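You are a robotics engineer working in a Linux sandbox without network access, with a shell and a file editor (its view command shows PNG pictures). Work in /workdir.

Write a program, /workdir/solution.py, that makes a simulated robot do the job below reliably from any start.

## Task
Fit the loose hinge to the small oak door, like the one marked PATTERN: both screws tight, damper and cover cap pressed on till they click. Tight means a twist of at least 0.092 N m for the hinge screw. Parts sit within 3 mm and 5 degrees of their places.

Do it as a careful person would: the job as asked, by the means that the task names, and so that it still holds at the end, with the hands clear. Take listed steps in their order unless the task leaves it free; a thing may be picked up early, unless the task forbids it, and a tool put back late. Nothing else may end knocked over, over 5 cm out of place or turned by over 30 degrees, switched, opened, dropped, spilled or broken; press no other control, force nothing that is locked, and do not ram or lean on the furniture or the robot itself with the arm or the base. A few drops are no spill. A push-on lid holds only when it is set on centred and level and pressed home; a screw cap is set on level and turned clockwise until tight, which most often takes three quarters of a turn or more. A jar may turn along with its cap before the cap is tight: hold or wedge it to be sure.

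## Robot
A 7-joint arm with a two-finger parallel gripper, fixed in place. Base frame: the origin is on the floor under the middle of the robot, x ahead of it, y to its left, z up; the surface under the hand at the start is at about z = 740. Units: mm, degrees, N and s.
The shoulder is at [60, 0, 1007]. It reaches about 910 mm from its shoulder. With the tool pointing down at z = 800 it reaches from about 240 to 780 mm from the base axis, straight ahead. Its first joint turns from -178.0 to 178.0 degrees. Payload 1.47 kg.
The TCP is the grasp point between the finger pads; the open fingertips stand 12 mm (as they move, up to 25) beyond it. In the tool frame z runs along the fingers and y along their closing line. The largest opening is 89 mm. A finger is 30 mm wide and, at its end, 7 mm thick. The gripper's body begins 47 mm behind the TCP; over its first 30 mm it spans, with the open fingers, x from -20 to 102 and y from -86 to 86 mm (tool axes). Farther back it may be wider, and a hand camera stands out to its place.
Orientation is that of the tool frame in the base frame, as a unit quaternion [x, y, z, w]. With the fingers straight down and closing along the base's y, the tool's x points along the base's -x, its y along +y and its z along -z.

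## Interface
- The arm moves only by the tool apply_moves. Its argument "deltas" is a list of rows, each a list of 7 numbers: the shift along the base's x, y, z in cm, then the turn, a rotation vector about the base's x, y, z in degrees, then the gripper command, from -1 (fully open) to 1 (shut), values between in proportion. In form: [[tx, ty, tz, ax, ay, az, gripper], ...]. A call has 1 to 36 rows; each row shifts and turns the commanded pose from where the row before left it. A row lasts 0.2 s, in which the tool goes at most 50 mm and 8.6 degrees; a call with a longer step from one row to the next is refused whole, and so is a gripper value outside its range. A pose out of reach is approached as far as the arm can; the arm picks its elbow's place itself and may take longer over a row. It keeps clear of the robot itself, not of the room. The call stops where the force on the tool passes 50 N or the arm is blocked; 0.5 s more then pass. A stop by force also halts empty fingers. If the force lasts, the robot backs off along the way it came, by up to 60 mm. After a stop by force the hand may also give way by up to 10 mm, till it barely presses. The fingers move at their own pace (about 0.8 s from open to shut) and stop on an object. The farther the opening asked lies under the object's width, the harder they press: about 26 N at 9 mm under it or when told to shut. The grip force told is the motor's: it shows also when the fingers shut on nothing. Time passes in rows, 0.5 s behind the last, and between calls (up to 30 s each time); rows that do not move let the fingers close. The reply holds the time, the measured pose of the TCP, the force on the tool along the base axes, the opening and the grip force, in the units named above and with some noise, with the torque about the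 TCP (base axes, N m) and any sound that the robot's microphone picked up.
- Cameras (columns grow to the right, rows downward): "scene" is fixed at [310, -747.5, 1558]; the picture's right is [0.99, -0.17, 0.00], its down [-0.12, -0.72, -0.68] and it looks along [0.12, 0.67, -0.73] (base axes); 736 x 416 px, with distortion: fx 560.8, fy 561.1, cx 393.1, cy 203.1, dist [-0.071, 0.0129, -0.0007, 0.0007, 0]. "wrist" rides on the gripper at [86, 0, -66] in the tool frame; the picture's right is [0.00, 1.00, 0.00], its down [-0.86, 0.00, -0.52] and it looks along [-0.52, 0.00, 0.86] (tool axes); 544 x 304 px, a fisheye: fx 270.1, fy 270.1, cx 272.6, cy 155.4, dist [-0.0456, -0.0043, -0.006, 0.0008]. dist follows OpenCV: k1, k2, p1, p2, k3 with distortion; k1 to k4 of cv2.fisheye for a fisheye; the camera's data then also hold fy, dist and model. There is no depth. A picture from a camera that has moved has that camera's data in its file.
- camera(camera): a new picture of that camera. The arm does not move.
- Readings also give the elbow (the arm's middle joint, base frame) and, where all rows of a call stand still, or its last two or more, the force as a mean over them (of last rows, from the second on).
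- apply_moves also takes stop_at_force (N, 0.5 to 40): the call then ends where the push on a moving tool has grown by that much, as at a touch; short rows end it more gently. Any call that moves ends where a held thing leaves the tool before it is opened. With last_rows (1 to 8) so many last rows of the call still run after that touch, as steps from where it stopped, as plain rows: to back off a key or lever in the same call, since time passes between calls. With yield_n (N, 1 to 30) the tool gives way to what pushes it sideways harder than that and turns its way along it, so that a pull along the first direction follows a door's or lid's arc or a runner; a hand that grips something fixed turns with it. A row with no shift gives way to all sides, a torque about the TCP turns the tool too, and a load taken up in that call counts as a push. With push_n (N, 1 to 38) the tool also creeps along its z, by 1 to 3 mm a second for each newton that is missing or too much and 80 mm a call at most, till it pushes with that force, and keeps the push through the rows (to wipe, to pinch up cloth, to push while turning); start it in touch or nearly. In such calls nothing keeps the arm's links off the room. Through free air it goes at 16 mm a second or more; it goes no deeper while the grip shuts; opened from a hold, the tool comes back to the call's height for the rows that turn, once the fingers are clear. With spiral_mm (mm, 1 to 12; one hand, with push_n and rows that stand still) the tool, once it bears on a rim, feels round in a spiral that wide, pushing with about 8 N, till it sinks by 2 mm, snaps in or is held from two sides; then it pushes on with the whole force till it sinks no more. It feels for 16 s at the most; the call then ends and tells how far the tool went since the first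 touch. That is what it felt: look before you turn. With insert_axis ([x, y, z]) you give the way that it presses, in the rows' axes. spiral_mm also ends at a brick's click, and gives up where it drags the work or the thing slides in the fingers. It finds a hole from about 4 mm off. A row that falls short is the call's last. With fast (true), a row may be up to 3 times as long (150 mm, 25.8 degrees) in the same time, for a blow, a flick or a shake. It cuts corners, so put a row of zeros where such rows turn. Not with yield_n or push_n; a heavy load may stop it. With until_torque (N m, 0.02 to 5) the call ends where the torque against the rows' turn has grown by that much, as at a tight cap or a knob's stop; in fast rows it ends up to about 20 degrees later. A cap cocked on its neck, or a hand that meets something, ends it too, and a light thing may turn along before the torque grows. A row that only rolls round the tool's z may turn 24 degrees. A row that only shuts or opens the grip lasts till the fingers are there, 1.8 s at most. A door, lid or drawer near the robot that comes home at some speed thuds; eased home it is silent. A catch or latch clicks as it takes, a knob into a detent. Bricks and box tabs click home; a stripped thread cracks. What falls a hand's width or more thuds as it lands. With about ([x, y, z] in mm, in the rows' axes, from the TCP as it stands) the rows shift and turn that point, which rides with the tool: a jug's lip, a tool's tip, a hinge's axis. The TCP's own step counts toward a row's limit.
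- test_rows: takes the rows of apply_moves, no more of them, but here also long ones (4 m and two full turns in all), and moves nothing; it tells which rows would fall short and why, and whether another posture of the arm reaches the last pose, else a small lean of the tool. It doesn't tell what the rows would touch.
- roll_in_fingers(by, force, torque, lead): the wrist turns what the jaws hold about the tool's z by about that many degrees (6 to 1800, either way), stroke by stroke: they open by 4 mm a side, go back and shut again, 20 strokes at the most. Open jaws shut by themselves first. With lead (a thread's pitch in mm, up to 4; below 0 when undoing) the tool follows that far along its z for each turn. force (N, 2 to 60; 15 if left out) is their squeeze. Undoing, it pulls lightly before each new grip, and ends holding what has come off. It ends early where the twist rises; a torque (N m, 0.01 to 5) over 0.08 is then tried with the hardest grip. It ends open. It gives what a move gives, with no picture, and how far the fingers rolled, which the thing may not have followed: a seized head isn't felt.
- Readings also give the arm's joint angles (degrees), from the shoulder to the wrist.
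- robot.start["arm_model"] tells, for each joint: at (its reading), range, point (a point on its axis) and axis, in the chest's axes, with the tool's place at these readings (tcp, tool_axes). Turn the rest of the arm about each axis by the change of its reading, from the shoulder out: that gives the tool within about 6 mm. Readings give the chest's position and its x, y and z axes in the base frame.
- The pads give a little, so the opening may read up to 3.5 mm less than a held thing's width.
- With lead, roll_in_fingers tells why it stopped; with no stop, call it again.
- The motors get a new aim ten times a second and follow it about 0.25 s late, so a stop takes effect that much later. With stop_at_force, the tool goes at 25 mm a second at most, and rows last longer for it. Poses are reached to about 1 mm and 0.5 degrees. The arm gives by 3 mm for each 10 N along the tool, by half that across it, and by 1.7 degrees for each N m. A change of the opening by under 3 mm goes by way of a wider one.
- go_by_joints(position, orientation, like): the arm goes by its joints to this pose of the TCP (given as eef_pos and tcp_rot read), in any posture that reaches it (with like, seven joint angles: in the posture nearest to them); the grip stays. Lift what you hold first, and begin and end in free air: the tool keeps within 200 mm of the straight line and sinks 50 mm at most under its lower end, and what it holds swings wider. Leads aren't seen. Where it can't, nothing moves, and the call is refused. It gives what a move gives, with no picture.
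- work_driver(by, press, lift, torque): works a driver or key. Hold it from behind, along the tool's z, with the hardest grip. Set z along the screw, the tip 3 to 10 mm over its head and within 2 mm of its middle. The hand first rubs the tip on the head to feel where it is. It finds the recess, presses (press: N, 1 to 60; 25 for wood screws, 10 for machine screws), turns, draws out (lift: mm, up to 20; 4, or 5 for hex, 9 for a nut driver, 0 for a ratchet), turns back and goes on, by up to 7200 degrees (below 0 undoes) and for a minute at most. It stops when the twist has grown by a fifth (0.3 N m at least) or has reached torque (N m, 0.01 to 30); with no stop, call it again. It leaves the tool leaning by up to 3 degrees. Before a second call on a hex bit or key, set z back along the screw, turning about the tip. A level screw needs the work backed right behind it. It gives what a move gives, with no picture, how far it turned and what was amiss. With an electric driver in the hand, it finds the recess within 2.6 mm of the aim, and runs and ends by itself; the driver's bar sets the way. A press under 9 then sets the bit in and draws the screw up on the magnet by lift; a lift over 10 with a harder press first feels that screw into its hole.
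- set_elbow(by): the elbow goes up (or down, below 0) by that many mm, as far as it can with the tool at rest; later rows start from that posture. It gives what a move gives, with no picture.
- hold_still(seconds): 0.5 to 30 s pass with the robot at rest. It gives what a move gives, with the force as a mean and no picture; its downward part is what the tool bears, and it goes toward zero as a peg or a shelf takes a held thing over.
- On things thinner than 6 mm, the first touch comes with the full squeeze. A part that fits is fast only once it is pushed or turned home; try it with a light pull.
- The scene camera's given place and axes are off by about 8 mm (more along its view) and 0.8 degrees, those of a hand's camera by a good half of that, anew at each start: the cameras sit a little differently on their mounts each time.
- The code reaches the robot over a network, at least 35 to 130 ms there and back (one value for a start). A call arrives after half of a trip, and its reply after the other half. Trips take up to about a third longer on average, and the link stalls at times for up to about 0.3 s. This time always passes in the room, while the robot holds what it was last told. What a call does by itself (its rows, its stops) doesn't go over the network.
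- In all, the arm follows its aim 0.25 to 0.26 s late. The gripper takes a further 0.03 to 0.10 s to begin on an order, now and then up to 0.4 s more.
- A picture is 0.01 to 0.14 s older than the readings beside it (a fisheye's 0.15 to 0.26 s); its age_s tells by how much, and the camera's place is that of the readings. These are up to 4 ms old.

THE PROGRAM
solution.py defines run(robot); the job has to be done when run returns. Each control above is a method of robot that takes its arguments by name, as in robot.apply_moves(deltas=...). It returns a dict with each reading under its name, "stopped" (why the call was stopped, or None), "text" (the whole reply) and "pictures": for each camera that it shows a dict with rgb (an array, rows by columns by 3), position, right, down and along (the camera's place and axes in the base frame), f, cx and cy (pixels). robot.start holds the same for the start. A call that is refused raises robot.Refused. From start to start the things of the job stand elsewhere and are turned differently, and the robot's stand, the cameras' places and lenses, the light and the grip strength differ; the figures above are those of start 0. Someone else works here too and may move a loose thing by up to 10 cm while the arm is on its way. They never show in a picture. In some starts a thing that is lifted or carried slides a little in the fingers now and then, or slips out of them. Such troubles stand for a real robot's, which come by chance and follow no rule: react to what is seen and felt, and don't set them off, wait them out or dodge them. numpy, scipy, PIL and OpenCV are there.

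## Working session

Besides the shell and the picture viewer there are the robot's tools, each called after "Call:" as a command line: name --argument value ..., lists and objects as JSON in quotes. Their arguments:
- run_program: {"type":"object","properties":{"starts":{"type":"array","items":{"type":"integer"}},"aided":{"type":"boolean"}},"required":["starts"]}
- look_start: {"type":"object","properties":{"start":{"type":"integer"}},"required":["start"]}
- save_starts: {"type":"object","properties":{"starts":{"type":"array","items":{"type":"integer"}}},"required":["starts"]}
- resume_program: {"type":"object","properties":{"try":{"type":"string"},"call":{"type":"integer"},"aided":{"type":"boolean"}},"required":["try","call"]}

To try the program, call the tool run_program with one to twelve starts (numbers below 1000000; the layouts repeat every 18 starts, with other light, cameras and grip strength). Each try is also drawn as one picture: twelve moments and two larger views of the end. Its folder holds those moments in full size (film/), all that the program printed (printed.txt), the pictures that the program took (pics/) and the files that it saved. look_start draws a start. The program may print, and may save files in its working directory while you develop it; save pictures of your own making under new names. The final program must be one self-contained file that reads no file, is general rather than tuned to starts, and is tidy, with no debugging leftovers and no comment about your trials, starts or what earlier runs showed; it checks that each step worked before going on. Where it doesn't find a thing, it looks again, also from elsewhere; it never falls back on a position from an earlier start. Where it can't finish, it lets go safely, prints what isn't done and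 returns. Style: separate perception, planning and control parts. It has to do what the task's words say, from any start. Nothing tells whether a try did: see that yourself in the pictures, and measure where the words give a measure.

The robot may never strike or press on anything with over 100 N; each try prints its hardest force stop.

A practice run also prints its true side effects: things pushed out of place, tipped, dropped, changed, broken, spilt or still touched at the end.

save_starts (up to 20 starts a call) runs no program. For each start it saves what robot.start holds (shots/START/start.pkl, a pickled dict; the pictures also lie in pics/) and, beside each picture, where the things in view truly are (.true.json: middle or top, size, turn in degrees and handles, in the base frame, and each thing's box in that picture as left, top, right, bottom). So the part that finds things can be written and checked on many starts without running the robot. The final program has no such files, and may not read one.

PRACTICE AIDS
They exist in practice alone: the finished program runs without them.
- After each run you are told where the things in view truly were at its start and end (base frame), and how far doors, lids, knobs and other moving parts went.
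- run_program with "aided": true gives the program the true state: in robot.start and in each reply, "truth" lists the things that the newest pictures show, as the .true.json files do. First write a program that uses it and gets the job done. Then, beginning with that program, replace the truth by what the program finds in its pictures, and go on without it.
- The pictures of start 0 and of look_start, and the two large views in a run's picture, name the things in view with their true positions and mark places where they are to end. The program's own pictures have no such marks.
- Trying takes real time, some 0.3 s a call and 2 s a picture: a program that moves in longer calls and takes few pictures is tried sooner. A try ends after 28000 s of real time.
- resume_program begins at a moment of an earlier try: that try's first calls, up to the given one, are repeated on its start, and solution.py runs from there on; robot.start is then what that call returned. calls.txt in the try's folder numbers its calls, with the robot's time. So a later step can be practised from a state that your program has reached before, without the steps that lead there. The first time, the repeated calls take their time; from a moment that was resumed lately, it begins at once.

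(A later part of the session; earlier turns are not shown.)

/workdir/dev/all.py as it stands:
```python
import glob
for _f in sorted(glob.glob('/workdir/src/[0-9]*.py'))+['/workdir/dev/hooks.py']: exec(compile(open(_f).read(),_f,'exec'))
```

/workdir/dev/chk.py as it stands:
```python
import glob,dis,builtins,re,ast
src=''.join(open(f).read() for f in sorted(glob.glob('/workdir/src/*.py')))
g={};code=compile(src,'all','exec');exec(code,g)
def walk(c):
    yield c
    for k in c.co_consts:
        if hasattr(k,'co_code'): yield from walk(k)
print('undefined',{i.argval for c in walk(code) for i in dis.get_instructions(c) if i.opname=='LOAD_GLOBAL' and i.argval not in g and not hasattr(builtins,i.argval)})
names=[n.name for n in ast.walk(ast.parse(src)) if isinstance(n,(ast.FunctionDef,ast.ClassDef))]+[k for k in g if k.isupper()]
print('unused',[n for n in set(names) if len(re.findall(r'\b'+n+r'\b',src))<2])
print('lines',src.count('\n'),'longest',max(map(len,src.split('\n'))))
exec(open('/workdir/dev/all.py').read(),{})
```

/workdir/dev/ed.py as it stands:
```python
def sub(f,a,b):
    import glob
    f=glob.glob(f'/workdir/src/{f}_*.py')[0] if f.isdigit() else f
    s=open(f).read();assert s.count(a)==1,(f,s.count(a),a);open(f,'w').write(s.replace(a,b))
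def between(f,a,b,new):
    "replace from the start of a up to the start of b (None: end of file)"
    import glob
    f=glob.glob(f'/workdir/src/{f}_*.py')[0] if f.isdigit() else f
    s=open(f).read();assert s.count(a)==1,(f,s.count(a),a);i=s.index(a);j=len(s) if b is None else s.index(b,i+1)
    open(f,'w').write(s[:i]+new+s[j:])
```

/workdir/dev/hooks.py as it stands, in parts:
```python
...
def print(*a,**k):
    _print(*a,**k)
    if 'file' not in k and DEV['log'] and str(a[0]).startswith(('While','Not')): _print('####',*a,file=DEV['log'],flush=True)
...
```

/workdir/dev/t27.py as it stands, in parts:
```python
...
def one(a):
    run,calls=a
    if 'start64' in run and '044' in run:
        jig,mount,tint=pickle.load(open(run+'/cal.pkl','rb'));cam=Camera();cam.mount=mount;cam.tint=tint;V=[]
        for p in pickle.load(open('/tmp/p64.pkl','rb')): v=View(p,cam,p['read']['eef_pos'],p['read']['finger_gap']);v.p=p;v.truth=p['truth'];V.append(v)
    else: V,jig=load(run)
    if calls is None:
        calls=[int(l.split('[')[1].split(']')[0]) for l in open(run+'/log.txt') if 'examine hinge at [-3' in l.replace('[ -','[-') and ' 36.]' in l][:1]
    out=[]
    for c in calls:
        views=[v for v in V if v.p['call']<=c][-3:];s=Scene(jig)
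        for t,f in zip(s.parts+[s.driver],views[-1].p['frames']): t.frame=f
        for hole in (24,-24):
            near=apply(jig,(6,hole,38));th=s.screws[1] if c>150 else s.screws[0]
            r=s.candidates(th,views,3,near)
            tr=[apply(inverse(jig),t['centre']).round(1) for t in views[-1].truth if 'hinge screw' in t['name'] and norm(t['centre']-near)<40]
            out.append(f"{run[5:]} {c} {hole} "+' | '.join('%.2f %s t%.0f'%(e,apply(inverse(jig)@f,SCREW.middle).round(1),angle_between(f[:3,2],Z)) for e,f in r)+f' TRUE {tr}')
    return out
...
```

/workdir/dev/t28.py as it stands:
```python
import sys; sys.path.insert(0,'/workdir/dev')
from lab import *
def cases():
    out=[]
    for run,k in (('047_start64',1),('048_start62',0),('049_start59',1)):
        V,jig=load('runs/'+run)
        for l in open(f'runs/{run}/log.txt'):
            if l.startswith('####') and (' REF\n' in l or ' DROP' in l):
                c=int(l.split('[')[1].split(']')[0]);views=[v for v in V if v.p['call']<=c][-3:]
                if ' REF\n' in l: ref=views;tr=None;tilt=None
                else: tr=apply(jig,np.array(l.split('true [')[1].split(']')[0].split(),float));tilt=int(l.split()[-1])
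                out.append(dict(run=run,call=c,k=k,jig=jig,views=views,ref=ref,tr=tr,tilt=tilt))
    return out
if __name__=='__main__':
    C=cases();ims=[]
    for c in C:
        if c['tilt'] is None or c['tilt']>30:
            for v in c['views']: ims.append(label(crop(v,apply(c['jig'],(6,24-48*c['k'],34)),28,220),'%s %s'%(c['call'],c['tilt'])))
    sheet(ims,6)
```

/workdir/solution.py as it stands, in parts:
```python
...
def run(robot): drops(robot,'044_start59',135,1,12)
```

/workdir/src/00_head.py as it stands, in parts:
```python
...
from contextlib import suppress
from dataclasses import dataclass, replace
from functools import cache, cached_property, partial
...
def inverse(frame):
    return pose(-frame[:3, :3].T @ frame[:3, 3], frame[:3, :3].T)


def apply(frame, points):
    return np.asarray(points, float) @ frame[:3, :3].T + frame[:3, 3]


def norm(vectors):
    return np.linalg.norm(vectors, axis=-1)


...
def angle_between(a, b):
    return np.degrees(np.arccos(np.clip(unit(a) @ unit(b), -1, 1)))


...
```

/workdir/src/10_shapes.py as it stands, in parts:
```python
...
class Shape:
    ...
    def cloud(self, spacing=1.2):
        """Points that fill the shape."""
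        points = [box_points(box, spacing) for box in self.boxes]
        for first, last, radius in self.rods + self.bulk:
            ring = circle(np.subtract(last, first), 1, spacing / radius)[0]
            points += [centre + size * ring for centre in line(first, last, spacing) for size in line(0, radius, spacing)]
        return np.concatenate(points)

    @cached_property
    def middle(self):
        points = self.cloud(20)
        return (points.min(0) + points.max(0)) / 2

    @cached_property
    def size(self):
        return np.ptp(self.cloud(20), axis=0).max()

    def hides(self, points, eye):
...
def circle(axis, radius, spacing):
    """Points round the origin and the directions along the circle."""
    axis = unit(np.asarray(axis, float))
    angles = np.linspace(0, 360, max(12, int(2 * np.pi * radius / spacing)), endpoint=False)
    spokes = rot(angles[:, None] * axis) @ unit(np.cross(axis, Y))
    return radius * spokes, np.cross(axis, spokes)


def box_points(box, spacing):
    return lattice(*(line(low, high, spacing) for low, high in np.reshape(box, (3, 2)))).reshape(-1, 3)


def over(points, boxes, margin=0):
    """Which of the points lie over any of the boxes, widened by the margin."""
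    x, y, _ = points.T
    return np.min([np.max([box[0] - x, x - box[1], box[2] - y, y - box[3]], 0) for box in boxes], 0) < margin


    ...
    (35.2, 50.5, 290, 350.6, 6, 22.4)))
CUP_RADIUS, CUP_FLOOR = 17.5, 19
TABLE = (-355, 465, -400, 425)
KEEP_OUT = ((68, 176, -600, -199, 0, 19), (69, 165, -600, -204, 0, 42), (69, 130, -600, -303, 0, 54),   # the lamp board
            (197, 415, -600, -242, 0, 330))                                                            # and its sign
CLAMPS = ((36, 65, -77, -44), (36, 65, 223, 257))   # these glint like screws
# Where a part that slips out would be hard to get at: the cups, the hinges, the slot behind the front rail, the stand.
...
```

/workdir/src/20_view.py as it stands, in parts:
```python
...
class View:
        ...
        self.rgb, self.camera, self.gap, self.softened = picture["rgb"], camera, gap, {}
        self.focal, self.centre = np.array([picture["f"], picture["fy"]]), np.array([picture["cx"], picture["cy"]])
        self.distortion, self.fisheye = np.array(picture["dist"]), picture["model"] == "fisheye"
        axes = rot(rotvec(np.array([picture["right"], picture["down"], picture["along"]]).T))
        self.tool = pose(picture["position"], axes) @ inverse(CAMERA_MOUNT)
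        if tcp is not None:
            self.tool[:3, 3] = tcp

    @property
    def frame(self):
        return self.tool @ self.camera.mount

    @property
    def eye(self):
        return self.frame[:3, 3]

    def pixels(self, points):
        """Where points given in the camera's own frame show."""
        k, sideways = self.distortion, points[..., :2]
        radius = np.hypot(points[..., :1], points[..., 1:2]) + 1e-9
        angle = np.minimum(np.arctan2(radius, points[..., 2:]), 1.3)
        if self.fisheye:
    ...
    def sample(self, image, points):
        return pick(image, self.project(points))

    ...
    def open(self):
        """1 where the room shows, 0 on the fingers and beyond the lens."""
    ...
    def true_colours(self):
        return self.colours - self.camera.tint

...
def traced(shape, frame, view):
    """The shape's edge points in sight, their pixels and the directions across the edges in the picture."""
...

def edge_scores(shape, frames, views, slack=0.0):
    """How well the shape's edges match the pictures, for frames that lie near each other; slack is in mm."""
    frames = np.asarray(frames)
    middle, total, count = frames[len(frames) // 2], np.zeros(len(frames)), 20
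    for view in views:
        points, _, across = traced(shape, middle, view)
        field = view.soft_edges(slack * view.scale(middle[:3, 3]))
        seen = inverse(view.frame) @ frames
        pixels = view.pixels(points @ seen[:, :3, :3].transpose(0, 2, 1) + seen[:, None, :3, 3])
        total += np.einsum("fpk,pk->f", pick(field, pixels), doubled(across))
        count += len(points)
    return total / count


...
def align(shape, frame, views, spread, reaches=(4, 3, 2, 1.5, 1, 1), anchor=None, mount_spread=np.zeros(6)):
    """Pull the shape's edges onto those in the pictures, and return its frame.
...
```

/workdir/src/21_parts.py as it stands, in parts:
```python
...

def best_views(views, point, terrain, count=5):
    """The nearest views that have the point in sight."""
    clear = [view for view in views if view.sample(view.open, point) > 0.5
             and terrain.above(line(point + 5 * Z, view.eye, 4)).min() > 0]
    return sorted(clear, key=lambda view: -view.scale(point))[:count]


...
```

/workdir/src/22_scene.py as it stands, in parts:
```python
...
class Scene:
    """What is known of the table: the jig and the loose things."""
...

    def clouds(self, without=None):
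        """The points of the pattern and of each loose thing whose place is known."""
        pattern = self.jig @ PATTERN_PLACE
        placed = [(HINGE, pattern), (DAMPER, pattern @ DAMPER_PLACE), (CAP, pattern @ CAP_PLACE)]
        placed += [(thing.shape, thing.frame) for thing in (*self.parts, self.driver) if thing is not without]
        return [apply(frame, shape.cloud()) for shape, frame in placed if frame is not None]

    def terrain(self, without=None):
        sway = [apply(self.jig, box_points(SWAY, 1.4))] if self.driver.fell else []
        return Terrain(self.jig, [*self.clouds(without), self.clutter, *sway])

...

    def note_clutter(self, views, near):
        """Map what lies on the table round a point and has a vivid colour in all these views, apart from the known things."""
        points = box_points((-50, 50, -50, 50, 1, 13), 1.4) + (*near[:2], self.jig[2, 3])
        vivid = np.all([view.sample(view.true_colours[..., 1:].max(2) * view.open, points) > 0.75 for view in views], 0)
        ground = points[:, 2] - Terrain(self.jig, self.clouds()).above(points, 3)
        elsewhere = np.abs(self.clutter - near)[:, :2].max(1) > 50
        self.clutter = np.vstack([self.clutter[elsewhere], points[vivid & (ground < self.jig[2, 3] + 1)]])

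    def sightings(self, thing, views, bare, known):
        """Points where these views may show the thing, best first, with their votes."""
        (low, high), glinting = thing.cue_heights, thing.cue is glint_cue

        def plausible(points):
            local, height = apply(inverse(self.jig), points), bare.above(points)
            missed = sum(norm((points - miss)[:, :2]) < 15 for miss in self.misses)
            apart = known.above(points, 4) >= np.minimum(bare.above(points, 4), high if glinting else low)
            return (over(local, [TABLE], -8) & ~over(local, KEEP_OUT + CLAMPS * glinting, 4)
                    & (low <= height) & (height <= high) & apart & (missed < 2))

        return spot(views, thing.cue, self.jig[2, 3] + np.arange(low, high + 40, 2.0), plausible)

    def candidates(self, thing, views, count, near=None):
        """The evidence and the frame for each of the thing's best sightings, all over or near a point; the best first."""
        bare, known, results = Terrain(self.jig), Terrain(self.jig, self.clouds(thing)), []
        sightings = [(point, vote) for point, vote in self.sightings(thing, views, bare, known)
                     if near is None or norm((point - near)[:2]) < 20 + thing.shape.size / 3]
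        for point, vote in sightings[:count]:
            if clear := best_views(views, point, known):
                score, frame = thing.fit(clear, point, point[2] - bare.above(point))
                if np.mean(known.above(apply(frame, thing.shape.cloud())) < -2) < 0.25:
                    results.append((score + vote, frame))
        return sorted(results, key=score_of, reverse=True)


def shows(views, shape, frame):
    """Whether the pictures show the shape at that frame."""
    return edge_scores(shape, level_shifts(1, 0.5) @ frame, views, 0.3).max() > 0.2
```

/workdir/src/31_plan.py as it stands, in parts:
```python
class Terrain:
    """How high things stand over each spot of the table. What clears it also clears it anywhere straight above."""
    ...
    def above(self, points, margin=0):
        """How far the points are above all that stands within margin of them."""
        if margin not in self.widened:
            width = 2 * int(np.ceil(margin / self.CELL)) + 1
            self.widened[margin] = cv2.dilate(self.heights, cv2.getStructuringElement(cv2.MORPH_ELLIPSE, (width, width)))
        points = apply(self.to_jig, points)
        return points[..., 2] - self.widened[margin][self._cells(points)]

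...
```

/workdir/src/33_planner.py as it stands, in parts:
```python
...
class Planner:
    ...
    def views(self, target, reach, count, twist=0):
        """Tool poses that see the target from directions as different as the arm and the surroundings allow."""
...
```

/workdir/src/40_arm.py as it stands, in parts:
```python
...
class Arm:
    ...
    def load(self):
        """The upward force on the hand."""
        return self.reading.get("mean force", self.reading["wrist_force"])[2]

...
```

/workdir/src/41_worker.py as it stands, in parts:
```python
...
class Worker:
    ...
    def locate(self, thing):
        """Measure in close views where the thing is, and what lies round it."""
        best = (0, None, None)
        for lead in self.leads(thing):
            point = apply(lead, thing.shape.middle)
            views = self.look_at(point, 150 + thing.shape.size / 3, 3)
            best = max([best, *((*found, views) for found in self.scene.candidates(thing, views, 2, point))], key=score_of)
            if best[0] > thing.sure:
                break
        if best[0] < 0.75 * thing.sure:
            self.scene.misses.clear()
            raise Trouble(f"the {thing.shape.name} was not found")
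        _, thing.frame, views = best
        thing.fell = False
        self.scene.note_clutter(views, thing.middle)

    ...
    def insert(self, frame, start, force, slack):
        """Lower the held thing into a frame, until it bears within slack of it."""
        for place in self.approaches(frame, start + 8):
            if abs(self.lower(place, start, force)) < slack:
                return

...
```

```bash
cd /workdir && python3 - <<'E'
import sys; sys.path.insert(0,'dev')
from ed import *
sub('10','''CLAMPS = ((36, 65, -77, -44), (36, 65, 223, 257))   # these glint like screws''',
 '''GLINTING = ((36, 65, -77, -44), (36, 65, 223, 257), (-22, 20, 144, 216))   # the clamps and the pattern's flange''')
sub('10','''CUP_RADIUS, CUP_FLOOR = 17.5, 19
''','''CUP_RADIUS, CUP_FLOOR, FLANGE_STEP = 17.5, 19, 3.6
''')
between('22','    def note_clutter','\n\ndef shows' if False else '    def sightings','''    def clutter_round(self, near, radius, views):
        """Points over the free table round a place that have a vivid colour in all these views."""
        points = box_points((-radius, radius) * 2 + (1, 13), 1.4) + (*near[:2], self.jig[2, 3])
        points = points[np.all([view.sample(view.vividness, points) > 0.75 for view in views], 0)]
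        return points[points[:, 2] - Terrain(self.jig, self.clouds()).above(points, 3) < self.jig[2, 3] + 1]

    def note_clutter(self, near, views):
        elsewhere = np.abs(self.clutter - near)[:, :2].max(1) > 50
        self.clutter = np.vstack([self.clutter[elsewhere], self.clutter_round(near, 50, views)])

''')
sub('22','''            apart = known.above(points, 4) >= np.minimum(bare.above(points, 4), high if glinting else low)
            return (over(local, [TABLE], -8) & ~over(local, KEEP_OUT + CLAMPS * glinting, 4)''',
'''            apart = known.above(points, 4) >= np.minimum(bare.above(points, 4) - FLANGE_STEP, high if glinting else low)
            return (over(local, [TABLE], -8) & ~over(local, KEEP_OUT + GLINTING * glinting, 4)''')
between('22','    def candidates','\n\ndef shows','''    def trust(self, thing, middle, views, on_metal):
        """The most that a vote counts for: the flange and the pins of plugs glint without any screw."""
        if thing.cue is not glint_cue:
            return 1
        return 0.25 if on_metal else -0.2 if len(self.clutter_round(middle, 10, views)) > 20 else 1

    def candidates(self, thing, views, count, near=None):
        """The evidence and the frame for each of the thing's best sightings, all over or near a point; the best first."""
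        def step_at(point, margin):
            return bare.above(point, margin) - known.above(point, margin)

        bare, known, results = Terrain(self.jig), Terrain(self.jig, self.clouds(thing)), []
        sightings = [(point, vote) for point, vote in self.sightings(thing, views, bare, known)
                     if near is None or norm((point - near)[:2]) < 20 + thing.shape.size / 3]
        for point, vote in sightings[:count]:
            if clear := best_views(views, point, known):
                floors = {point[2] - bare.above(point) + step for step in (0, step_at(point, 4))}
                score, frame = max((thing.fit(clear, point, floor) for floor in floors), key=score_of)
                middle = apply(frame, thing.shape.middle)
                if np.mean(known.above(apply(frame, thing.shape.cloud())) < -2) < 0.25:
                    results.append((score + min(vote, self.trust(thing, middle, clear, step_at(middle, 1.5) > 0)), frame))
        return sorted(results, key=score_of, reverse=True)
''')
sub('41','self.scene.note_clutter(views, thing.middle)','self.scene.note_clutter(thing.middle, views)')
sub('20','''    @cached_property
    def edges(self):''','''    @property
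    def vividness(self):
        return self.true_colours[..., 1:].max(2) * self.open

    @cached_property
    def edges(self):''')
E
python3 dev/chk.py
cat > dev/t30.py <<'E'
import sys; sys.path.insert(0,'/workdir/dev')
from t28 import *
from multiprocessing import Pool
def one(a):
    i,k=a;c=C[i];jig=c['jig'];views=c['views'];near=apply(jig,(6,24-48*k,38));s=Scene(jig)
    for t,f in zip(s.parts+[s.driver],views[-1].p['frames']): t.frame=f
    r=s.candidates(s.screws[c['k']],views,2,near);tr=c['tr'] if c['tr'] is not None and norm(c['tr']-near)<30 else None
    return f"t{c['tilt'] if tr is not None else None} {c['run'][:3]} {c['call']} k{k} "+' | '.join('%.2f %s t%.0f'%(e,(apply(f,SCREW.middle)-(tr if tr is not None else near)).round(1),angle_between(f[:3,2],Z)) for e,f in r)
if __name__=='__main__':
    cv2.setNumThreads(1);C=cases()
    jobs=[(i,c['k']) for i,c in enumerate(C)]+[(i,1) for i,c in enumerate(C) if c['k']==0][::2]
    print('\n'.join(sorted(Pool(2).map(one,jobs))))
E
python3 dev/t30.py
```

```text
undefined set()
unused []
lines 1841 longest 137
t0 047 1014 k1 1.60 [ 0.1 -0.1 -0.3] t0
t0 047 303 k1 1.63 [-0.7 -0.9 -0.8] t0
t0 047 624 k1 1.64 [-0.4 -0.2 -0.8] t0
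t0 047 659 k1 1.73 [-0.1 -0.4 -0.3] t0
t0 047 754 k1 1.61 [ 0.3 -1.  -0.3] t0
t0 047 788 k1 2.02 [-0.1 -1.2 -0.3] t0 | 1.16 [ 2.6 -1.4  2.2] t0
t0 047 826 k1 1.67 [-0.7 -0.5 -0.8] t0 | 1.22 [-6.1 -7.3 -7.7] t80
t0 047 863 k1 1.89 [-0.8 -0.2 -0.8] t0 | 1.70 [-1.6 -0.2 -0.8] t0
t0 047 900 k1 1.71 [-1.2 -0.8 -0.8] t0
t0 047 935 k1 1.74 [-0.5 -1.2 -0.8] t0
t0 047 972 k1 1.59 [ 0.2 -1.2 -0.8] t0
t0 048 130 k0 1.78 [ 0.9  0.2 -0.4] t0
t0 048 223 k0 1.79 [-0.3  0.  -0.4] t0
t0 048 256 k0 1.74 [-0.7 -0.2 -0.4] t0 | 1.37 [-5.  -6.7 -7.5] t80
t0 048 289 k0 1.74 [ 0.  -0.  -0.4] t0
t0 048 320 k0 1.78 [ 0.5 -0.  -0.4] t0
t0 048 352 k0 1.77 [-0.2 -0.4 -0.4] t0
t0 048 384 k0 1.75 [-0.5 -0.3 -0.4] t0 | 1.24 [ 1.  -8.1 -7.5] t80
t0 048 417 k0 1.87 [-0.1 -0.4 -0.4] t0
t0 048 450 k0 1.76 [ 0.9 -0.5 -0.4] t0
t0 048 555 k0 1.61 [ 0.5 -0.3 -0.1] t0
t0 049 194 k1 1.74 [ 0.  -0.6 -0.3] t0
t0 049 225 k1 1.56 [ 0.2 -1.2 -0.6] t0
t0 049 533 k1 1.63 [ 0.4 -0.4 -0.3] t0
t0 049 567 k1 1.66 [ 0.4  0.  -0.7] t0 | 1.63 [ 0.3  0.3 -0.6] t0
t0 049 808 k1 1.85 [ 0.1 -0.1 -0.6] t0
t0 049 844 k1 1.67 [-0.2 -0.5 -0.6] t0
t70 047 236 k1 1.80 [-1.3  0.6  0.8] t80 | 1.07 [12.4 -1.4 -1.7] t80
t72 048 481 k0 1.39 [0.7 0.7 1.2] t80
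t78 049 686 k1 1.28 [ 0.4 -1.3  2. ] t80 | 1.28 [ 0.7 -1.   1.9] t80
t79 047 340 k1 1.22 [-6.8  5.2 -1.7] t80
t79 047 691 k1 0.99 [-26.4  -5.3   0.3] t80
t79 049 367 k1 1.29 [-11.8 -16.9   0.3] t80
t79 049 599 k1 1.39 [-6.5 17.1  0.3] t80
t88 048 160 k0 1.50 [ 0.1 -0.7 -0.5] t80 | 1.50 [ 0.1 -0.6 -0.5] t80
t88 049 260 k1 1.41 [-0.2 -0.2  1.3] t80 | 1.34 [15.2  1.  -0.7] t80
t88 049 879 k1 1.37 [ -3.3 -17.3  -0.7] t80 | 1.24 [-2.1 -9.2 -0.7] t80
t88 049 983 k1 1.40 [ 9.9  8.  -0.7] t80 | 1.29 [-1.6  0.5 -0.7] t80
tNone 047 149 k1 1.03 [ 1.3 -4.4 -3.7] t80
tNone 048 160 k1 1.30 [-6.1 -5.8 -3.7] t80
tNone 048 256 k1 1.08 [-5.7 -4.7 -3.7] t80
tNone 048 320 k1 1.11 [-0.9  2.2 -3.7] t80
tNone 048 384 k1 1.12 [-6.  -4.5 -3.7] t80
tNone 048 450 k1 1.10 [ 3.6  3.  -3.7] t80
tNone 048 555 k1 1.12 [ 3.6  3.7 -3.7] t80
tNone 048 90 k0 1.45 [-4.5  1.  -3.7] t80
tNone 048 90 k1 1.13 [ 4.5  0.3 -3.7] t80
tNone 049 149 k1 1.39 [ 4.2 -3.4 -3.7] t80
```

```bash
cd /workdir && cat > /tmp/b.py <<'E'
import pickle,numpy as np,itertools
np.set_printoptions(precision=2,suppress=True,linewidth=200)
R=pickle.load(open('/tmp/r29.pkl','rb'))
P=[r for r in R if not r['name'].endswith(('t0','None')) and r['err'].min()<2];N=[r for r in R if r['name'].endswith('None')]
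out=[]
for w in itertools.product((-1,0,1),(0,1,2,3),(0,.5,1),(0,.5,1),(0,.5)):
    if not any(w[:4]): continue
    f=lambda r:sum(a*r[k] for a,k in zip(w,('e','em','sh','det','grey')))
    p=np.array([f(r)[r['err']<2.5].max() for r in P]);o=np.array([f(r)[r['err']>5].max() for r in P]);n=np.array([f(r).max() for r in N])
    out.append(((p.mean()-n.mean())/(p.std()+n.std()),w,np.sort(p),np.sort(p-o),np.sort(n)[::-1][:5]))
for o in sorted(out,key=lambda o:-o[0])[:10]+[o for o in out if o[1] in((1,0,1,0,0),(0,1,1,0,0),(0,2,1,0,0))]: print('%.2f'%o[0],*o[1:])
E
python3 /tmp/b.py
```

```text
2.92 (0, 3, 1, 0.5, 0.5) [1.89 1.97 2.01 2.1  2.19 2.24 2.24 2.36] [0.03 0.08 0.09 0.18 0.27 0.44 0.73 0.77] [1.58 1.55 1.54 1.51 1.45]
2.86 (-1, 3, 1, 0, 0.5) [1.49 1.55 1.57 1.65 1.68 1.71 1.77 1.78] [-0.06  0.08  0.09  0.15  0.28  0.29  0.46  0.5 ] [1.24 1.23 1.23 1.21 1.2 ]
2.76 (0, 2, 1, 0, 0.5) [1.52 1.6  1.64 1.67 1.68 1.72 1.79 1.82] [-0.02  0.09  0.15  0.17  0.27  0.28  0.49  0.54] [1.3  1.29 1.28 1.23 1.21]
2.75 (0, 3, 1, 0, 0.5) [1.69 1.77 1.82 1.93 1.93 1.98 2.03 2.09] [-0.    0.1   0.16  0.17  0.3   0.31  0.65  0.7 ] [1.44 1.4  1.38 1.32 1.31]
2.74 (0, 1, 0.5, 0, 0.5) [1.01 1.04 1.06 1.08 1.08 1.1  1.13 1.15] [-0.    0.05  0.07  0.13  0.14  0.15  0.27  0.29] [0.88 0.86 0.86 0.84 0.82]
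2.71 (1, 2, 1, 0.5, 0.5) [1.93 2.06 2.08 2.16 2.21 2.21 2.29 2.4 ] [0.07 0.11 0.12 0.25 0.3  0.4  0.71 0.77] [1.67 1.6  1.58 1.57 1.57]
2.69 (1, 3, 1, 0.5, 0.5) [2.1  2.24 2.26 2.42 2.46 2.47 2.56 2.65] [0.08 0.1  0.13 0.27 0.28 0.43 0.92 0.93] [1.81 1.74 1.73 1.7  1.63]
2.68 (0, 3, 1, 0.5, 0) [1.4  1.49 1.53 1.62 1.7  1.76 1.76 1.9 ] [-0.03  0.02  0.07  0.14  0.18  0.4   0.62  0.71] [1.13 1.13 1.12 1.11 1.06]
2.67 (0, 2, 0.5, 0, 0.5) [1.18 1.21 1.24 1.33 1.34 1.36 1.37 1.43] [0.01 0.06 0.09 0.14 0.19 0.2  0.43 0.45] [1.04 0.99 0.95 0.92 0.91]
2.67 (0, 3, 1, 0, 0) [1.2  1.29 1.34 1.44 1.45 1.5  1.56 1.61] [-0.01  0.03  0.05  0.13  0.21  0.28  0.52  0.66] [1.02 0.96 0.95 0.93 0.92]
1.98 (0, 1, 1, 0, 0) [0.85 0.93 0.94 0.94 0.98 0.99 1.08 1.1 ] [-0.04  0.03  0.05  0.11  0.15  0.17  0.25  0.33] [0.82 0.79 0.73 0.68 0.65]
2.65 (0, 2, 1, 0, 0) [1.02 1.12 1.16 1.18 1.2  1.24 1.33 1.34] [-0.03  0.04  0.07  0.16  0.19  0.24  0.43  0.51] [0.85 0.84 0.84 0.81 0.8 ]
0.97 (1, 0, 1, 0, 0) [0.88 0.91 0.96 1.   1.05 1.09 1.11 1.12] [-0.11  0.    0.02  0.07  0.15  0.15  0.15  0.16] [1.03 1.01 0.88 0.81 0.77]
```

```bash
cd /workdir && python3 - <<'E'
import sys; sys.path.insert(0,'dev')
from ed import *
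between('22','    def clouds','    def terrain','''    def placed(self, without=None):
        """The shapes and frames of the pattern and of each loose thing whose place is known."""
        pattern = self.jig @ PATTERN_PLACE
        loose = [thing for thing in (*self.parts, self.driver) if thing is not without and thing.frame is not None]
        return [(HINGE, pattern), (DAMPER, pattern @ DAMPER_PLACE), (CAP, pattern @ CAP_PLACE),
                *((thing.shape, thing.frame) for thing in loose)]

    def clouds(self, without=None):
        return [apply(frame, shape.cloud()) for shape, frame in self.placed(without)]

''')
between('22','    def trust','\n\ndef shows','''    def discounted(self, screw, point, vote, views):
        """The vote for a glint and the views of it, less what known things or the pin of a plug account for there."""
        beside = [(shape, align(shape, frame, views, (1, 1, 0, 0, 0, 3), (2, 1.5, 1))) for shape, frame in self.placed(screw)
                  if norm(apply(frame, shape.cloud()) - point).min() < 14]
        if beside:
            return min(vote, 0.25), [without_edges(view, beside) for view in views]
        return (-0.2 if len(self.clutter_round(point, 14, views)) > 20 else vote), views

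    def candidates(self, thing, views, count, near=None):
        """The evidence and the frame for each of the thing's best sightings, all over or near a point; the best first."""
        bare, known, results = Terrain(self.jig), Terrain(self.jig, self.clouds(thing)), []
        sightings = [(point, vote) for point, vote in self.sightings(thing, views, bare, known)
                     if near is None or norm((point - near)[:2]) < 25 + thing.shape.size / 3]
        for point, vote in sightings[:count]:
            if clear := best_views(views, point, known):
                if thing.cue is glint_cue:
                    vote, clear = self.discounted(thing, point, vote, clear)
                floors = {point[2] - bare.above(point) + step for step in (0, bare.above(point, 4) - known.above(point, 4))}
                score, frame = max((thing.fit(clear, point, floor) for floor in floors), key=score_of)
                if np.mean(known.above(apply(frame, thing.shape.cloud())) < -2) < 0.25:
                    results.append((score + vote, frame))
        return sorted(results, key=score_of, reverse=True)
''')
sub('20','''def edge_scores(''','''def without_edges(view, placed):
    """The view with the edges of the placed shapes blanked out, and the faint ones that are left counted twice."""
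    weights = np.full(view.open.shape, 2, np.float32)
    for shape, frame in placed:
        for pixel in traced(replace(shape, spacing=0.5), frame, view)[1]:
            cv2.circle(weights, np.rint(16 * pixel).astype(int), 24, 0, -1, shift=4)
    result = copy(view)
    result.edges, result.softened = view.edges * weights[..., None], {}
    return result


def edge_scores(''')
sub('00','from dataclasses','from copy import copy\nfrom dataclasses')
sub('41','self.scene.candidates(thing, views, 2, point)','self.scene.candidates(thing, views, 3, point)')
sub('dev/t30.py','views,2,near','views,3,near')
E
python3 dev/chk.py; python3 dev/t30.py
```

```text
undefined set()
unused []
lines 1856 longest 137
t0 047 1014 k1 1.66 [ 0.4 -0.1 -0.3] t0
t0 047 303 k1 1.94 [-0.3 -0.9 -0.8] t0
t0 047 624 k1 1.96 [-0.4 -0.2 -0.8] t0
t0 047 659 k1 1.99 [-0.1 -0.4 -0.3] t0
t0 047 754 k1 1.92 [ 0.3 -1.  -0.3] t0
t0 047 788 k1 1.90 [-0.1 -1.5 -0.3] t0 | 1.24 [ 2.6 -1.5  2.2] t0
t0 047 826 k1 2.00 [-0.7 -0.5 -0.8] t0 | 1.18 [-5.5 -7.6 -7.7] t80
t0 047 863 k1 2.29 [-0.5 -0.2 -0.8] t0 | 1.97 [-1.6  0.1 -0.8] t0
t0 047 900 k1 2.00 [-1.1 -1.1 -0.8] t0
t0 047 935 k1 2.10 [-0.5 -1.2 -0.8] t0
t0 047 972 k1 1.93 [ 0.2 -1.5 -0.8] t0
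t0 048 130 k0 2.11 [ 0.5  0.2 -0.4] t0
t0 048 223 k0 2.08 [-0.3  0.  -0.4] t0
t0 048 256 k0 2.05 [-0.7 -0.2 -0.4] t0 | 1.38 [  1.8 -12.3  -7.5] t80
t0 048 289 k0 2.04 [ 0.3 -0.  -0.4] t0
t0 048 320 k0 2.19 [ 0.1  0.3 -0.4] t0
t0 048 352 k0 2.05 [-0.2 -0.4 -0.4] t0
t0 048 384 k0 2.03 [-0.5 -0.3 -0.4] t0 | 1.20 [ 2.  -9.  -7.5] t80
t0 048 417 k0 2.28 [-0.1 -0.1 -0.4] t0
t0 048 450 k0 2.10 [ 0.6 -0.5 -0.4] t0
t0 048 555 k0 1.97 [ 0.1 -0.3 -0.1] t0
t0 049 194 k1 1.96 [ 0.  -0.6 -0.3] t0
t0 049 225 k1 1.56 [-0.1 -1.2 -0.6] t0
t0 049 533 k1 1.82 [ 0.4 -0.4 -0.3] t0
t0 049 567 k1 1.91 [ 0.7 -0.3 -0.7] t0 | 1.85 [ 0.6  0.3 -0.6] t0
t0 049 808 k1 2.17 [ 0.1 -0.1 -0.6] t0
t0 049 844 k1 2.04 [ 0.2 -0.5 -0.6] t0 | 1.77 [-0.1  0.5 -0.5] t0
t70 047 236 k1 1.55 [-1.3  0.6  0.8] t80 | 1.14 [ 9.1 -2.4  0.8] t80
t72 048 481 k0 1.45 [0.4 0.1 1.2] t80
t78 049 686 k1 1.45 [ 0.8 -1.6  2. ] t80 | 1.41 [ 0.7 -1.4  1.9] t80
t79 047 340 k1 1.31 [ 0.3 -1.4  0.8] t80
t79 047 691 k1 1.84 [-0.8 -0.5  0.3] t80 | 0.94 [-9.  -1.6  0.3] t80
t79 049 367 k1 1.89 [-0.6 -0.   0.3] t80 | 1.29 [-6.1 -5.7  0.3] t80
t79 049 599 k1 2.03 [ 0.  -1.2  0.3] t80 | 1.23 [-7.1 17.5  0.3] t80
t88 048 160 k0 1.82 [ 0.1 -0.7 -0.5] t80 | 1.82 [ 0.  -0.4 -0.5] t80
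t88 049 260 k1 1.63 [-0.5 -0.2  1.3] t80 | 1.41 [ 1.1 -0.4  2. ] t80
t88 049 879 k1 1.59 [-0.8 -0.3 -0.7] t80 | 1.21 [ 1.6 -4.9  2. ] t80
t88 049 983 k1 1.50 [-1.2  0.2 -0.7] t80 | 1.48 [-0.6 -0.8  2. ] t80
tNone 047 149 k1 1.01 [-7.6  6.7 -1.2] t80
tNone 048 160 k1 1.02 [-5.8 -5.8 -3.7] t80
tNone 048 256 k1 1.04 [-5.8 -4.7 -3.7] t80
tNone 048 320 k1 1.23 [-0.9  1.9 -3.7] t80
tNone 048 384 k1 0.93 [-4.6 -4.2 -3.7] t80
tNone 048 450 k1 1.13 [ 3.   3.  -3.7] t80
tNone 048 555 k1 1.10 [ 3.   3.  -3.7] t80
tNone 048 90 k0 1.21 [-3.9  0.4 -3.7] t80
tNone 048 90 k1 1.00 [ 3.5  1.3 -3.7] t80
tNone 049 149 k1 1.14 [ 2.6 -3.4 -3.7] t80
```

```bash
cd /workdir && cat > dev/t31.py <<'E'
import sys; sys.path.insert(0,'/workdir/dev')
from lab import *
from multiprocessing import Pool
def one(run):
    out=[];V,jig=load(run);k=0
    for l in open(run+'/log.txt'):
        if '== set the second' in l: k=1
        if 'examine screw ' not in l: continue
        c=int(l.split('[')[1].split(']')[0]);views=[v for v in V if v.p['call']<=c][-3:];s=Scene(jig)
        for t,f in zip(s.parts+[s.driver],views[-1].p['frames']): t.frame=f
        at=apply(jig,np.array(l.split('at [')[1].split(']')[0].split(),float));old=l.split(']')[2].split()[0]
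        r=s.candidates(s.screws[k],views,3,at)
        trs=[t['centre'] for v in views for t in v.truth if 'hinge screw' in t['name']]+[(0,0,0)]
        for v in views: v.softened={};v.__dict__.pop('edges',0);v.__dict__.pop('colours',0)
        if r: m=apply(r[0][1],SCREW.middle);out.append((norm(trs-m).min(),r[0][0],old,run[5:],c,apply(inverse(jig),m).round(),r[0][1][2,2].round()))
        elif old!='none': out.append((99,0,old,run[5:],c,0,0))
    return out
if __name__=='__main__':
    cv2.setNumThreads(1)
    R=sum(Pool(2).map(one,sum((sorted(glob.glob('runs/'+a)) for a in sys.argv[1:]),[]),1),[])
    T=[r for r in R if r[0]<4];F=[r for r in R if r[0]>=4];print(len(T),len(F))
    for r in sorted(T,key=lambda r:r[1])[:10]+sorted(T,key=lambda r:-r[0])[:4]+sorted(F,key=lambda r:-r[1])[:25]: print('%.1f %.2f'%r[:2],*r[2:])
E
time python3 dev/t31.py '044_*' '043_*' '038_*'
```

```text
126 92
1.1 0.51 1.19 038_start42 200 [ -43. -233.    4.] 0.0
1.1 0.53 1.19 038_start42 146 [ -43. -233.    4.] 0.0
1.9 0.79 1.62 044_start74 186 [116. -97.   4.] 0.0
1.6 0.85 1.52 038_start56 141 [111. -93.   4.] 0.0
1.1 0.88 1.81 038_start42 277 [ -43. -233.    4.] 0.0
1.9 0.90 1.62 044_start74 166 [112. -93.   4.] 0.0
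0.6 1.48 1.31 038_start56 544 [-139.  157.    8.] -1.0
1.6 1.49 1.49 044_start63 217 [-153. -102.    4.] 0.0
0.6 1.53 1.38 038_start56 581 [-140.  157.    8.] -1.0
1.5 1.54 1.32 038_start56 459 [-140.  158.    8.] -1.0
2.2 1.64 1.64 044_start74 231 [-140. -171.    4.] 0.0
2.0 1.56 1.39 038_start56 505 [-141.  158.    8.] -1.0
2.0 1.86 1.86 044_start64 92 [-160.   19.    8.] 1.0
2.0 1.63 1.63 044_start74 207 [ 122. -106.    4.] 0.0
237.3 1.24 1.24 044_start64 3392 [  34. -257.    8.] 1.0
236.6 1.23 1.23 044_start64 3250 [  32. -257.    8.] 1.0
235.1 1.21 1.21 044_start64 3186 [  32. -255.    8.] 1.0
64.7 1.18 none 038_start41 121 [ 9. 28. 34.] 0.0
54.9 1.07 none 038_start37 139 [ 8. 27. 34.] 0.0
224.5 0.99 1.28 044_start64 3661 [  47. -242.    4.] 0.0
238.5 0.59 1.33 044_start64 3531 [  34. -258.    8.] -1.0
203.2 0.57 1.28 044_start64 4608 [  42. -221.    8.] 1.0
203.2 0.57 1.08 044_start64 3981 [  42. -221.    8.] -1.0
200.2 0.56 1.13 044_start64 4345 [  34. -219.    4.] 0.0
228.1 0.56 1.44 044_start64 3735 [  43. -247.    8.] -1.0
216.2 0.55 1.29 044_start64 3755 [  43. -234.    8.] 1.0
235.6 0.55 1.25 044_start64 1411 [  33. -256.    8.] 1.0
236.4 0.55 1.08 044_start64 2051 [  31. -257.    8.] 1.0
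215.8 0.54 1.25 044_start64 3861 [  42. -234.    8.] 1.0
236.7 0.54 1.31 044_start64 2918 [  30. -256.    4.] 0.0
186.6 0.53 1.20 044_start64 4727 [  47. -202.    4.] 0.0
235.6 0.53 1.30 044_start64 2115 [  32. -256.    8.] 1.0
201.3 0.52 1.09 044_start64 4234 [  36. -219.    4.] 0.0
203.2 0.51 1.06 044_start64 4533 [  41. -221.    8.] 1.0
234.8 0.50 1.22 044_start64 2995 [  33. -255.    8.] 1.0
206.0 0.50 1.10 044_start64 4191 [  41. -224.    8.] 1.0
186.9 0.50 1.24 044_start64 4651 [  49. -202.    4.] 0.0
206.3 0.50 1.09 044_start64 4389 [  41. -225.    8.] 1.0
236.4 0.50 1.25 044_start64 2269 [  31. -257.    8.] -1.0
real	1m46.730s
user	3m16.232s
sys	0m4.119s
```

```bash
cd /workdir && cat > dev/t32.py <<'E'
import sys; sys.path.insert(0,'/workdir/dev')
from lab import *
from multiprocessing import Pool
def one(run):
    out=[];V,jig=load(run);k=0
    for l in open(run+'/log.txt'):
        if '== set the second' in l: k=1
        if 'examine screw ' not in l or 'none' in l: continue
        c=int(l.split('[')[1].split(']')[0]);views=[v for v in V if v.p['call']<=c][-3:];s=Scene(jig)
        for t,f in zip(s.parts+[s.driver],views[-1].p['frames']): t.frame=f
        m=apply(jig,np.array(l.split('mid [')[1].split(']')[0].split(),float));old=float(l.split(']')[2].split()[0])
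        if old<.95: continue
        bare,known=Terrain(jig),Terrain(jig,s.clouds(s.screws[k]))
        p,vote=min(s.sightings(s.screws[k],views,bare,known),key=lambda q:norm(q[0]-m))
        trs=[t['centre'] for v in views for t in v.truth if 'hinge screw' in t['name']]+[(0,0,0)]
        cl=s.clutter_round(p,20,best_views(views,p,known));cl=cl[cl[:,2]>jig[2,3]+7];d=np.sort(np.r_[norm((cl-p)[:,:2]),[99]*30])
        for v in views: v.softened={};v.__dict__.pop('edges',0);v.__dict__.pop('colours',0)
        out.append((norm(trs-m).min()<4,d[0],d[20],old,run[5:],c,apply(inverse(jig),p).round()))
    return out
if __name__=='__main__':
    cv2.setNumThreads(1)
    R=sum(Pool(2).map(one,sum((sorted(glob.glob('runs/'+a)) for a in sys.argv[1:]),[]),1),[])
    for r in sorted(R,key=lambda r:r[:2]):
        if r[1]<99 or not r[0]: print('%d %.1f %.1f'%r[:3],*r[3:])
E
time python3 dev/t32.py '044_start[67]4' '038_start42' '038_start56'
```

```text
0 3.5 5.3 0.99 044_start64 2362 [  24. -216.    4.]
0 3.5 5.3 0.96 044_start64 3676 [  24. -215.    4.]
0 4.0 5.9 1.05 044_start64 429 [  24. -270.    8.]
0 4.0 5.3 1.13 044_start64 1307 [  17. -262.    6.]
0 4.0 5.9 1.09 044_start64 1318 [  17. -262.    6.]
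0 4.0 6.5 1.25 044_start64 1411 [  30. -259.    6.]
0 4.0 5.9 1.25 044_start64 2729 [  30. -259.    6.]
0 4.0 6.5 1.19 044_start64 2801 [  30. -259.    6.]
0 4.9 5.9 1.04 044_start64 1442 [  24. -216.    6.]
0 4.9 5.9 1.17 044_start64 2516 [  24. -214.    4.]
0 4.9 5.9 1.09 044_start64 3052 [  24. -216.    8.]
0 4.9 5.9 1.2 044_start64 3510 [  25. -216.    6.]
0 4.9 5.9 1.03 044_start64 3722 [  25. -216.    6.]
0 4.9 6.2 1.25 044_start64 3861 [  42. -238.    8.]
0 4.9 5.9 1.15 044_start64 4078 [  41. -225.    4.]
0 4.9 6.2 1.1 044_start64 4191 [  25. -215.    8.]
0 4.9 5.9 1.09 044_start64 4234 [  25. -216.    6.]
0 4.9 6.2 1.09 044_start64 4389 [  25. -216.   10.]
0 4.9 5.9 0.96 044_start64 4570 [  41. -226.   10.]
0 4.9 6.5 1.28 044_start64 4608 [  45. -197.    2.]
0 4.9 7.6 1.2 044_start64 4727 [  46. -197.    4.]
0 4.9 6.8 1.1 044_start64 1510 [  31. -258.    8.]
0 4.9 6.5 1.09 044_start64 3632 [  41. -249.   10.]
0 4.9 6.2 1.2 044_start64 3918 [  42. -238.    6.]
0 5.3 7.9 1.01 044_start64 1218 [  17. -258.   10.]
0 5.3 6.5 1.06 044_start64 1855 [  30. -258.    8.]
0 5.3 7.6 1.28 044_start64 3661 [  41. -249.    6.]
0 5.3 8.3 1.33 044_start64 3531 [  32. -261.    6.]
0 5.9 6.8 1.02 044_start64 3449 [  32. -260.    6.]
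0 5.9 6.5 1.01 044_start64 3464 [  25. -215.    4.]
0 5.9 7.6 1.05 044_start64 3595 [  33. -261.    8.]
0 5.9 7.6 1.44 044_start64 3735 [  41. -249.    4.]
0 5.9 7.9 1.08 044_start64 518 [  24. -271.    6.]
0 5.9 8.8 1.13 044_start64 4345 [  42. -226.    8.]
0 6.2 7.6 1.17 044_start64 485 [  25. -268.    8.]
0 6.2 99.0 1.08 044_start64 2051 [  29. -258.    8.]
0 6.2 99.0 1.31 044_start64 2918 [  30. -258.    6.]
0 6.2 7.1 1.09 044_start64 4010 [  25. -215.    6.]
0 6.2 7.6 1.24 044_start64 4651 [  46. -196.    2.]
0 6.5 10.5 1.08 044_start64 690 [  24. -269.   12.]
0 6.5 7.9 1.05 044_start64 858 [  24. -268.   10.]
0 6.5 99.0 1.1 044_start64 1030 [  24. -269.   12.]
0 6.5 99.0 1.2 044_start64 2291 [  30. -259.    6.]
0 6.8 8.3 1.02 044_start64 2927 [  31. -257.    8.]
0 7.1 7.9 1.06 044_start64 4533 [  41. -225.    6.]
0 7.1 7.9 0.99 044_start64 544 [  24. -270.    6.]
0 7.1 99.0 1.22 044_start64 655 [  24. -270.    6.]
0 7.1 7.9 1.07 044_start64 2650 [  25. -216.    6.]
0 7.1 7.9 1.01 044_start64 4466 [  27. -214.    6.]
0 7.6 9.6 1.3 044_start64 2115 [  31. -258.    8.]
0 7.9 99.0 1.25 044_start64 2269 [  31. -258.    8.]
0 7.9 10.5 1.22 044_start64 2995 [  32. -257.    8.]
0 7.9 13.1 0.99 044_start64 1996 [  31. -258.    8.]
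0 7.9 9.0 0.95 044_start64 2568 [  31. -254.    8.]
0 8.3 99.0 1.19 044_start64 2377 [  31. -258.    8.]
0 8.3 9.0 0.97 044_start64 2471 [  31. -257.    8.]
0 8.3 9.6 1.08 044_start64 3981 [  42. -221.    6.]
0 8.8 10.4 1.26 044_start64 944 [  27. -268.   10.]
0 9.0 99.0 1.13 044_start64 2038 [  31. -256.   10.]
0 9.2 10.5 1.29 044_start64 3755 [  45. -235.    4.]
0 10.2 11.7 1.07 044_start64 4662 [  46. -222.    2.]
0 10.9 11.9 1.06 044_start64 3020 [  30. -259.   10.]
0 11.4 12.7 1.02 044_start64 3210 [  31. -261.   10.]
0 12.7 14.0 0.98 044_start64 3107 [  31. -257.    8.]
0 99.0 99.0 1.24 044_start64 3098 [  30. -259.    6.]
0 99.0 99.0 1.21 044_start64 3186 [  29. -259.    6.]
0 99.0 99.0 1.23 044_start64 3250 [  31. -260.    6.]
0 99.0 99.0 1.34 044_start64 3293 [  31. -260.    6.]
0 99.0 99.0 1.24 044_start64 3392 [  31. -261.    6.]
0 99.0 99.0 1.42 038_start56 323 [-144.  144.    2.]
0 99.0 99.0 1.43 038_start56 444 [-141.  158.    2.]
1 6.8 8.8 1.52 038_start56 141 [109. -90.   2.]
1 11.7 12.8 1.62 044_start74 166 [114. -87.   8.]
1 12.2 14.0 1.62 044_start74 186 [116. -92.   4.]
1 14.5 26.3 1.81 038_start42 277 [ -38. -237.    4.]
1 17.6 18.9 1.63 044_start74 207 [ 120. -103.    2.]
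1 18.9 20.3 1.85 038_start56 161 [121. -92.   6.]
1 20.1 28.3 1.19 038_start42 146 [ -38. -237.    4.]
1 20.7 99.0 1.19 038_start42 200 [ -39. -236.    2.]
real	0m16.062s
user	0m30.585s
sys	0m0.986s
```

```bash
cd /workdir && python3 - <<'E'
import sys; sys.path.insert(0,'dev')
from ed import *
between('22','    def clutter_round','    def sightings','''    def note_clutter(self, views, near):
        """Map what lies on the table round a point and has a vivid colour, apart from the known things."""
        points = box_points((-50, 50, -50, 50, 1, 13), 1.4) + (*near[:2], self.jig[2, 3])
        ground = points[:, 2] - Terrain(self.jig, self.clouds()).above(points, 3)
        elsewhere = np.abs(self.clutter - near)[:, :2].max(1) > 50
        self.clutter = np.vstack([self.clutter[elsewhere], points[(vividness(views, points) > 0.75) & (ground < self.jig[2, 3] + 1)]])

''')
sub('22','''        return (-0.2 if len(self.clutter_round(point, 14, views)) > 20 else vote), views''',
'''        ring = circle(Z, 11, 2)[0] + (*point[:2], self.jig[2, 3] + 10)
        on_plug = (vividness(views, ring) > 0.45) & (known.above(ring, 12) > 9)
        return (0 if on_plug.any() else vote), views''')
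sub('22','def discounted(self, screw, point, vote, views):','def discounted(self, screw, point, vote, views, known):')
sub('22','self.discounted(thing, point, vote, clear)','self.discounted(thing, point, vote, clear, known)')
sub('41','self.scene.note_clutter(thing.middle, views)','self.scene.note_clutter(views, thing.middle)')
sub('20','''    @property
    def vividness(self):
        return self.true_colours[..., 1:].max(2) * self.open

''','')
sub('21','''def best_views(''','''def vividness(views, points):
    """How yellow or red the points look at the least."""
    return np.min([view.sample(view.true_colours[..., 1:].max(2) * view.open, points) for view in views], 0)


def best_views(''')
E
python3 dev/chk.py; time python3 dev/t31.py '044_*' '043_*' '038_*'; cat dev/t8.py
```

```text
undefined set()
unused []
lines 1856 longest 137
126 92
1.9 0.99 1.62 044_start74 186 [116. -97.   4.] 0.0
1.6 1.05 1.52 038_start56 141 [111. -93.   4.] 0.0
1.9 1.10 1.62 044_start74 166 [112. -93.   4.] 0.0
1.1 1.19 1.19 038_start42 200 [ -43. -233.    4.] 0.0
1.1 1.19 1.19 038_start42 146 [ -43. -233.    4.] 0.0
0.6 1.48 1.31 038_start56 544 [-139.  157.    8.] -1.0
1.6 1.49 1.49 044_start63 217 [-153. -102.    4.] 0.0
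0.6 1.53 1.38 038_start56 581 [-140.  157.    8.] -1.0
1.5 1.54 1.32 038_start56 459 [-140.  158.    8.] -1.0
1.5 1.55 1.55 043_start46 279 [-138. -100.    4.] 0.0
2.2 1.64 1.64 044_start74 231 [-140. -171.    4.] 0.0
2.0 1.56 1.39 038_start56 505 [-141.  158.    8.] -1.0
2.0 1.86 1.86 044_start64 92 [-160.   19.    8.] 1.0
2.0 1.63 1.63 044_start74 207 [ 122. -106.    4.] 0.0
64.7 1.18 none 038_start41 121 [ 9. 28. 34.] 0.0
54.9 1.07 none 038_start37 139 [ 8. 27. 34.] 0.0
224.5 0.99 1.28 044_start64 3661 [  47. -242.    4.] 0.0
238.5 0.79 1.33 044_start64 3531 [  34. -258.    8.] -1.0
203.2 0.77 1.28 044_start64 4608 [  42. -221.    8.] 1.0
203.2 0.77 1.08 044_start64 3981 [  42. -221.    8.] -1.0
200.2 0.76 1.13 044_start64 4345 [  34. -219.    4.] 0.0
228.1 0.76 1.44 044_start64 3735 [  43. -247.    8.] -1.0
216.2 0.75 1.29 044_start64 3755 [  43. -234.    8.] 1.0
235.6 0.75 1.25 044_start64 1411 [  33. -256.    8.] 1.0
236.4 0.75 1.08 044_start64 2051 [  31. -257.    8.] 1.0
215.8 0.74 1.25 044_start64 3861 [  42. -234.    8.] 1.0
236.7 0.74 1.31 044_start64 2918 [  30. -256.    4.] 0.0
186.6 0.73 1.20 044_start64 4727 [  47. -202.    4.] 0.0
235.6 0.73 1.30 044_start64 2115 [  32. -256.    8.] 1.0
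201.3 0.72 1.09 044_start64 4234 [  36. -219.    4.] 0.0
203.2 0.71 1.06 044_start64 4533 [  41. -221.    8.] 1.0
234.8 0.70 1.22 044_start64 2995 [  33. -255.    8.] 1.0
206.0 0.70 1.10 044_start64 4191 [  41. -224.    8.] 1.0
186.9 0.70 1.24 044_start64 4651 [  49. -202.    4.] 0.0
206.3 0.70 1.09 044_start64 4389 [  41. -225.    8.] 1.0
235.1 0.70 1.21 044_start64 3186 [  32. -255.    8.] 1.0
236.4 0.70 1.25 044_start64 2269 [  31. -257.    8.] -1.0
236.8 0.69 1.34 044_start64 3293 [  32. -257.    8.] 1.0
237.3 0.69 1.24 044_start64 3392 [  34. -257.    8.] 1.0
exec(open('/workdir/dev/lab.py').read())
from multiprocessing import Pool
KEY={'hinge':'loose','screw':'hinge screw'}
def one(d):
    V,jig=load(d);V=V[:14];sc=Scene(jig);o=[]
    for th in sc.parts:
        cs=sc.candidates(th,V,3);th.frame=next((f for _,f in cs),None);ts=truths(V,KEY.get(th.shape.name,th.shape.name))
        o.append(th.shape.name[:3]+' '+' '.join('%.2f%s'%(e,'' if min(norm(apply(f,th.shape.middle)-t['centre']) for t in ts)<20 else '!'+str(apply(inverse(jig)@f,th.shape.middle).round().astype(int)[:2])) for e,f in cs[:1 if th.shape is not SCREW else 2]))
    return d[5:]+' '+' | '.join(o)
if __name__=='__main__':
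    cv2.setNumThreads(1)
    for r in Pool(4).imap(one,sum([sorted(glob.glob('runs/'+a)) for a in sys.argv[1:]],[])): print(r)
real	1m41.172s
user	3m5.482s
sys	0m3.366s
```

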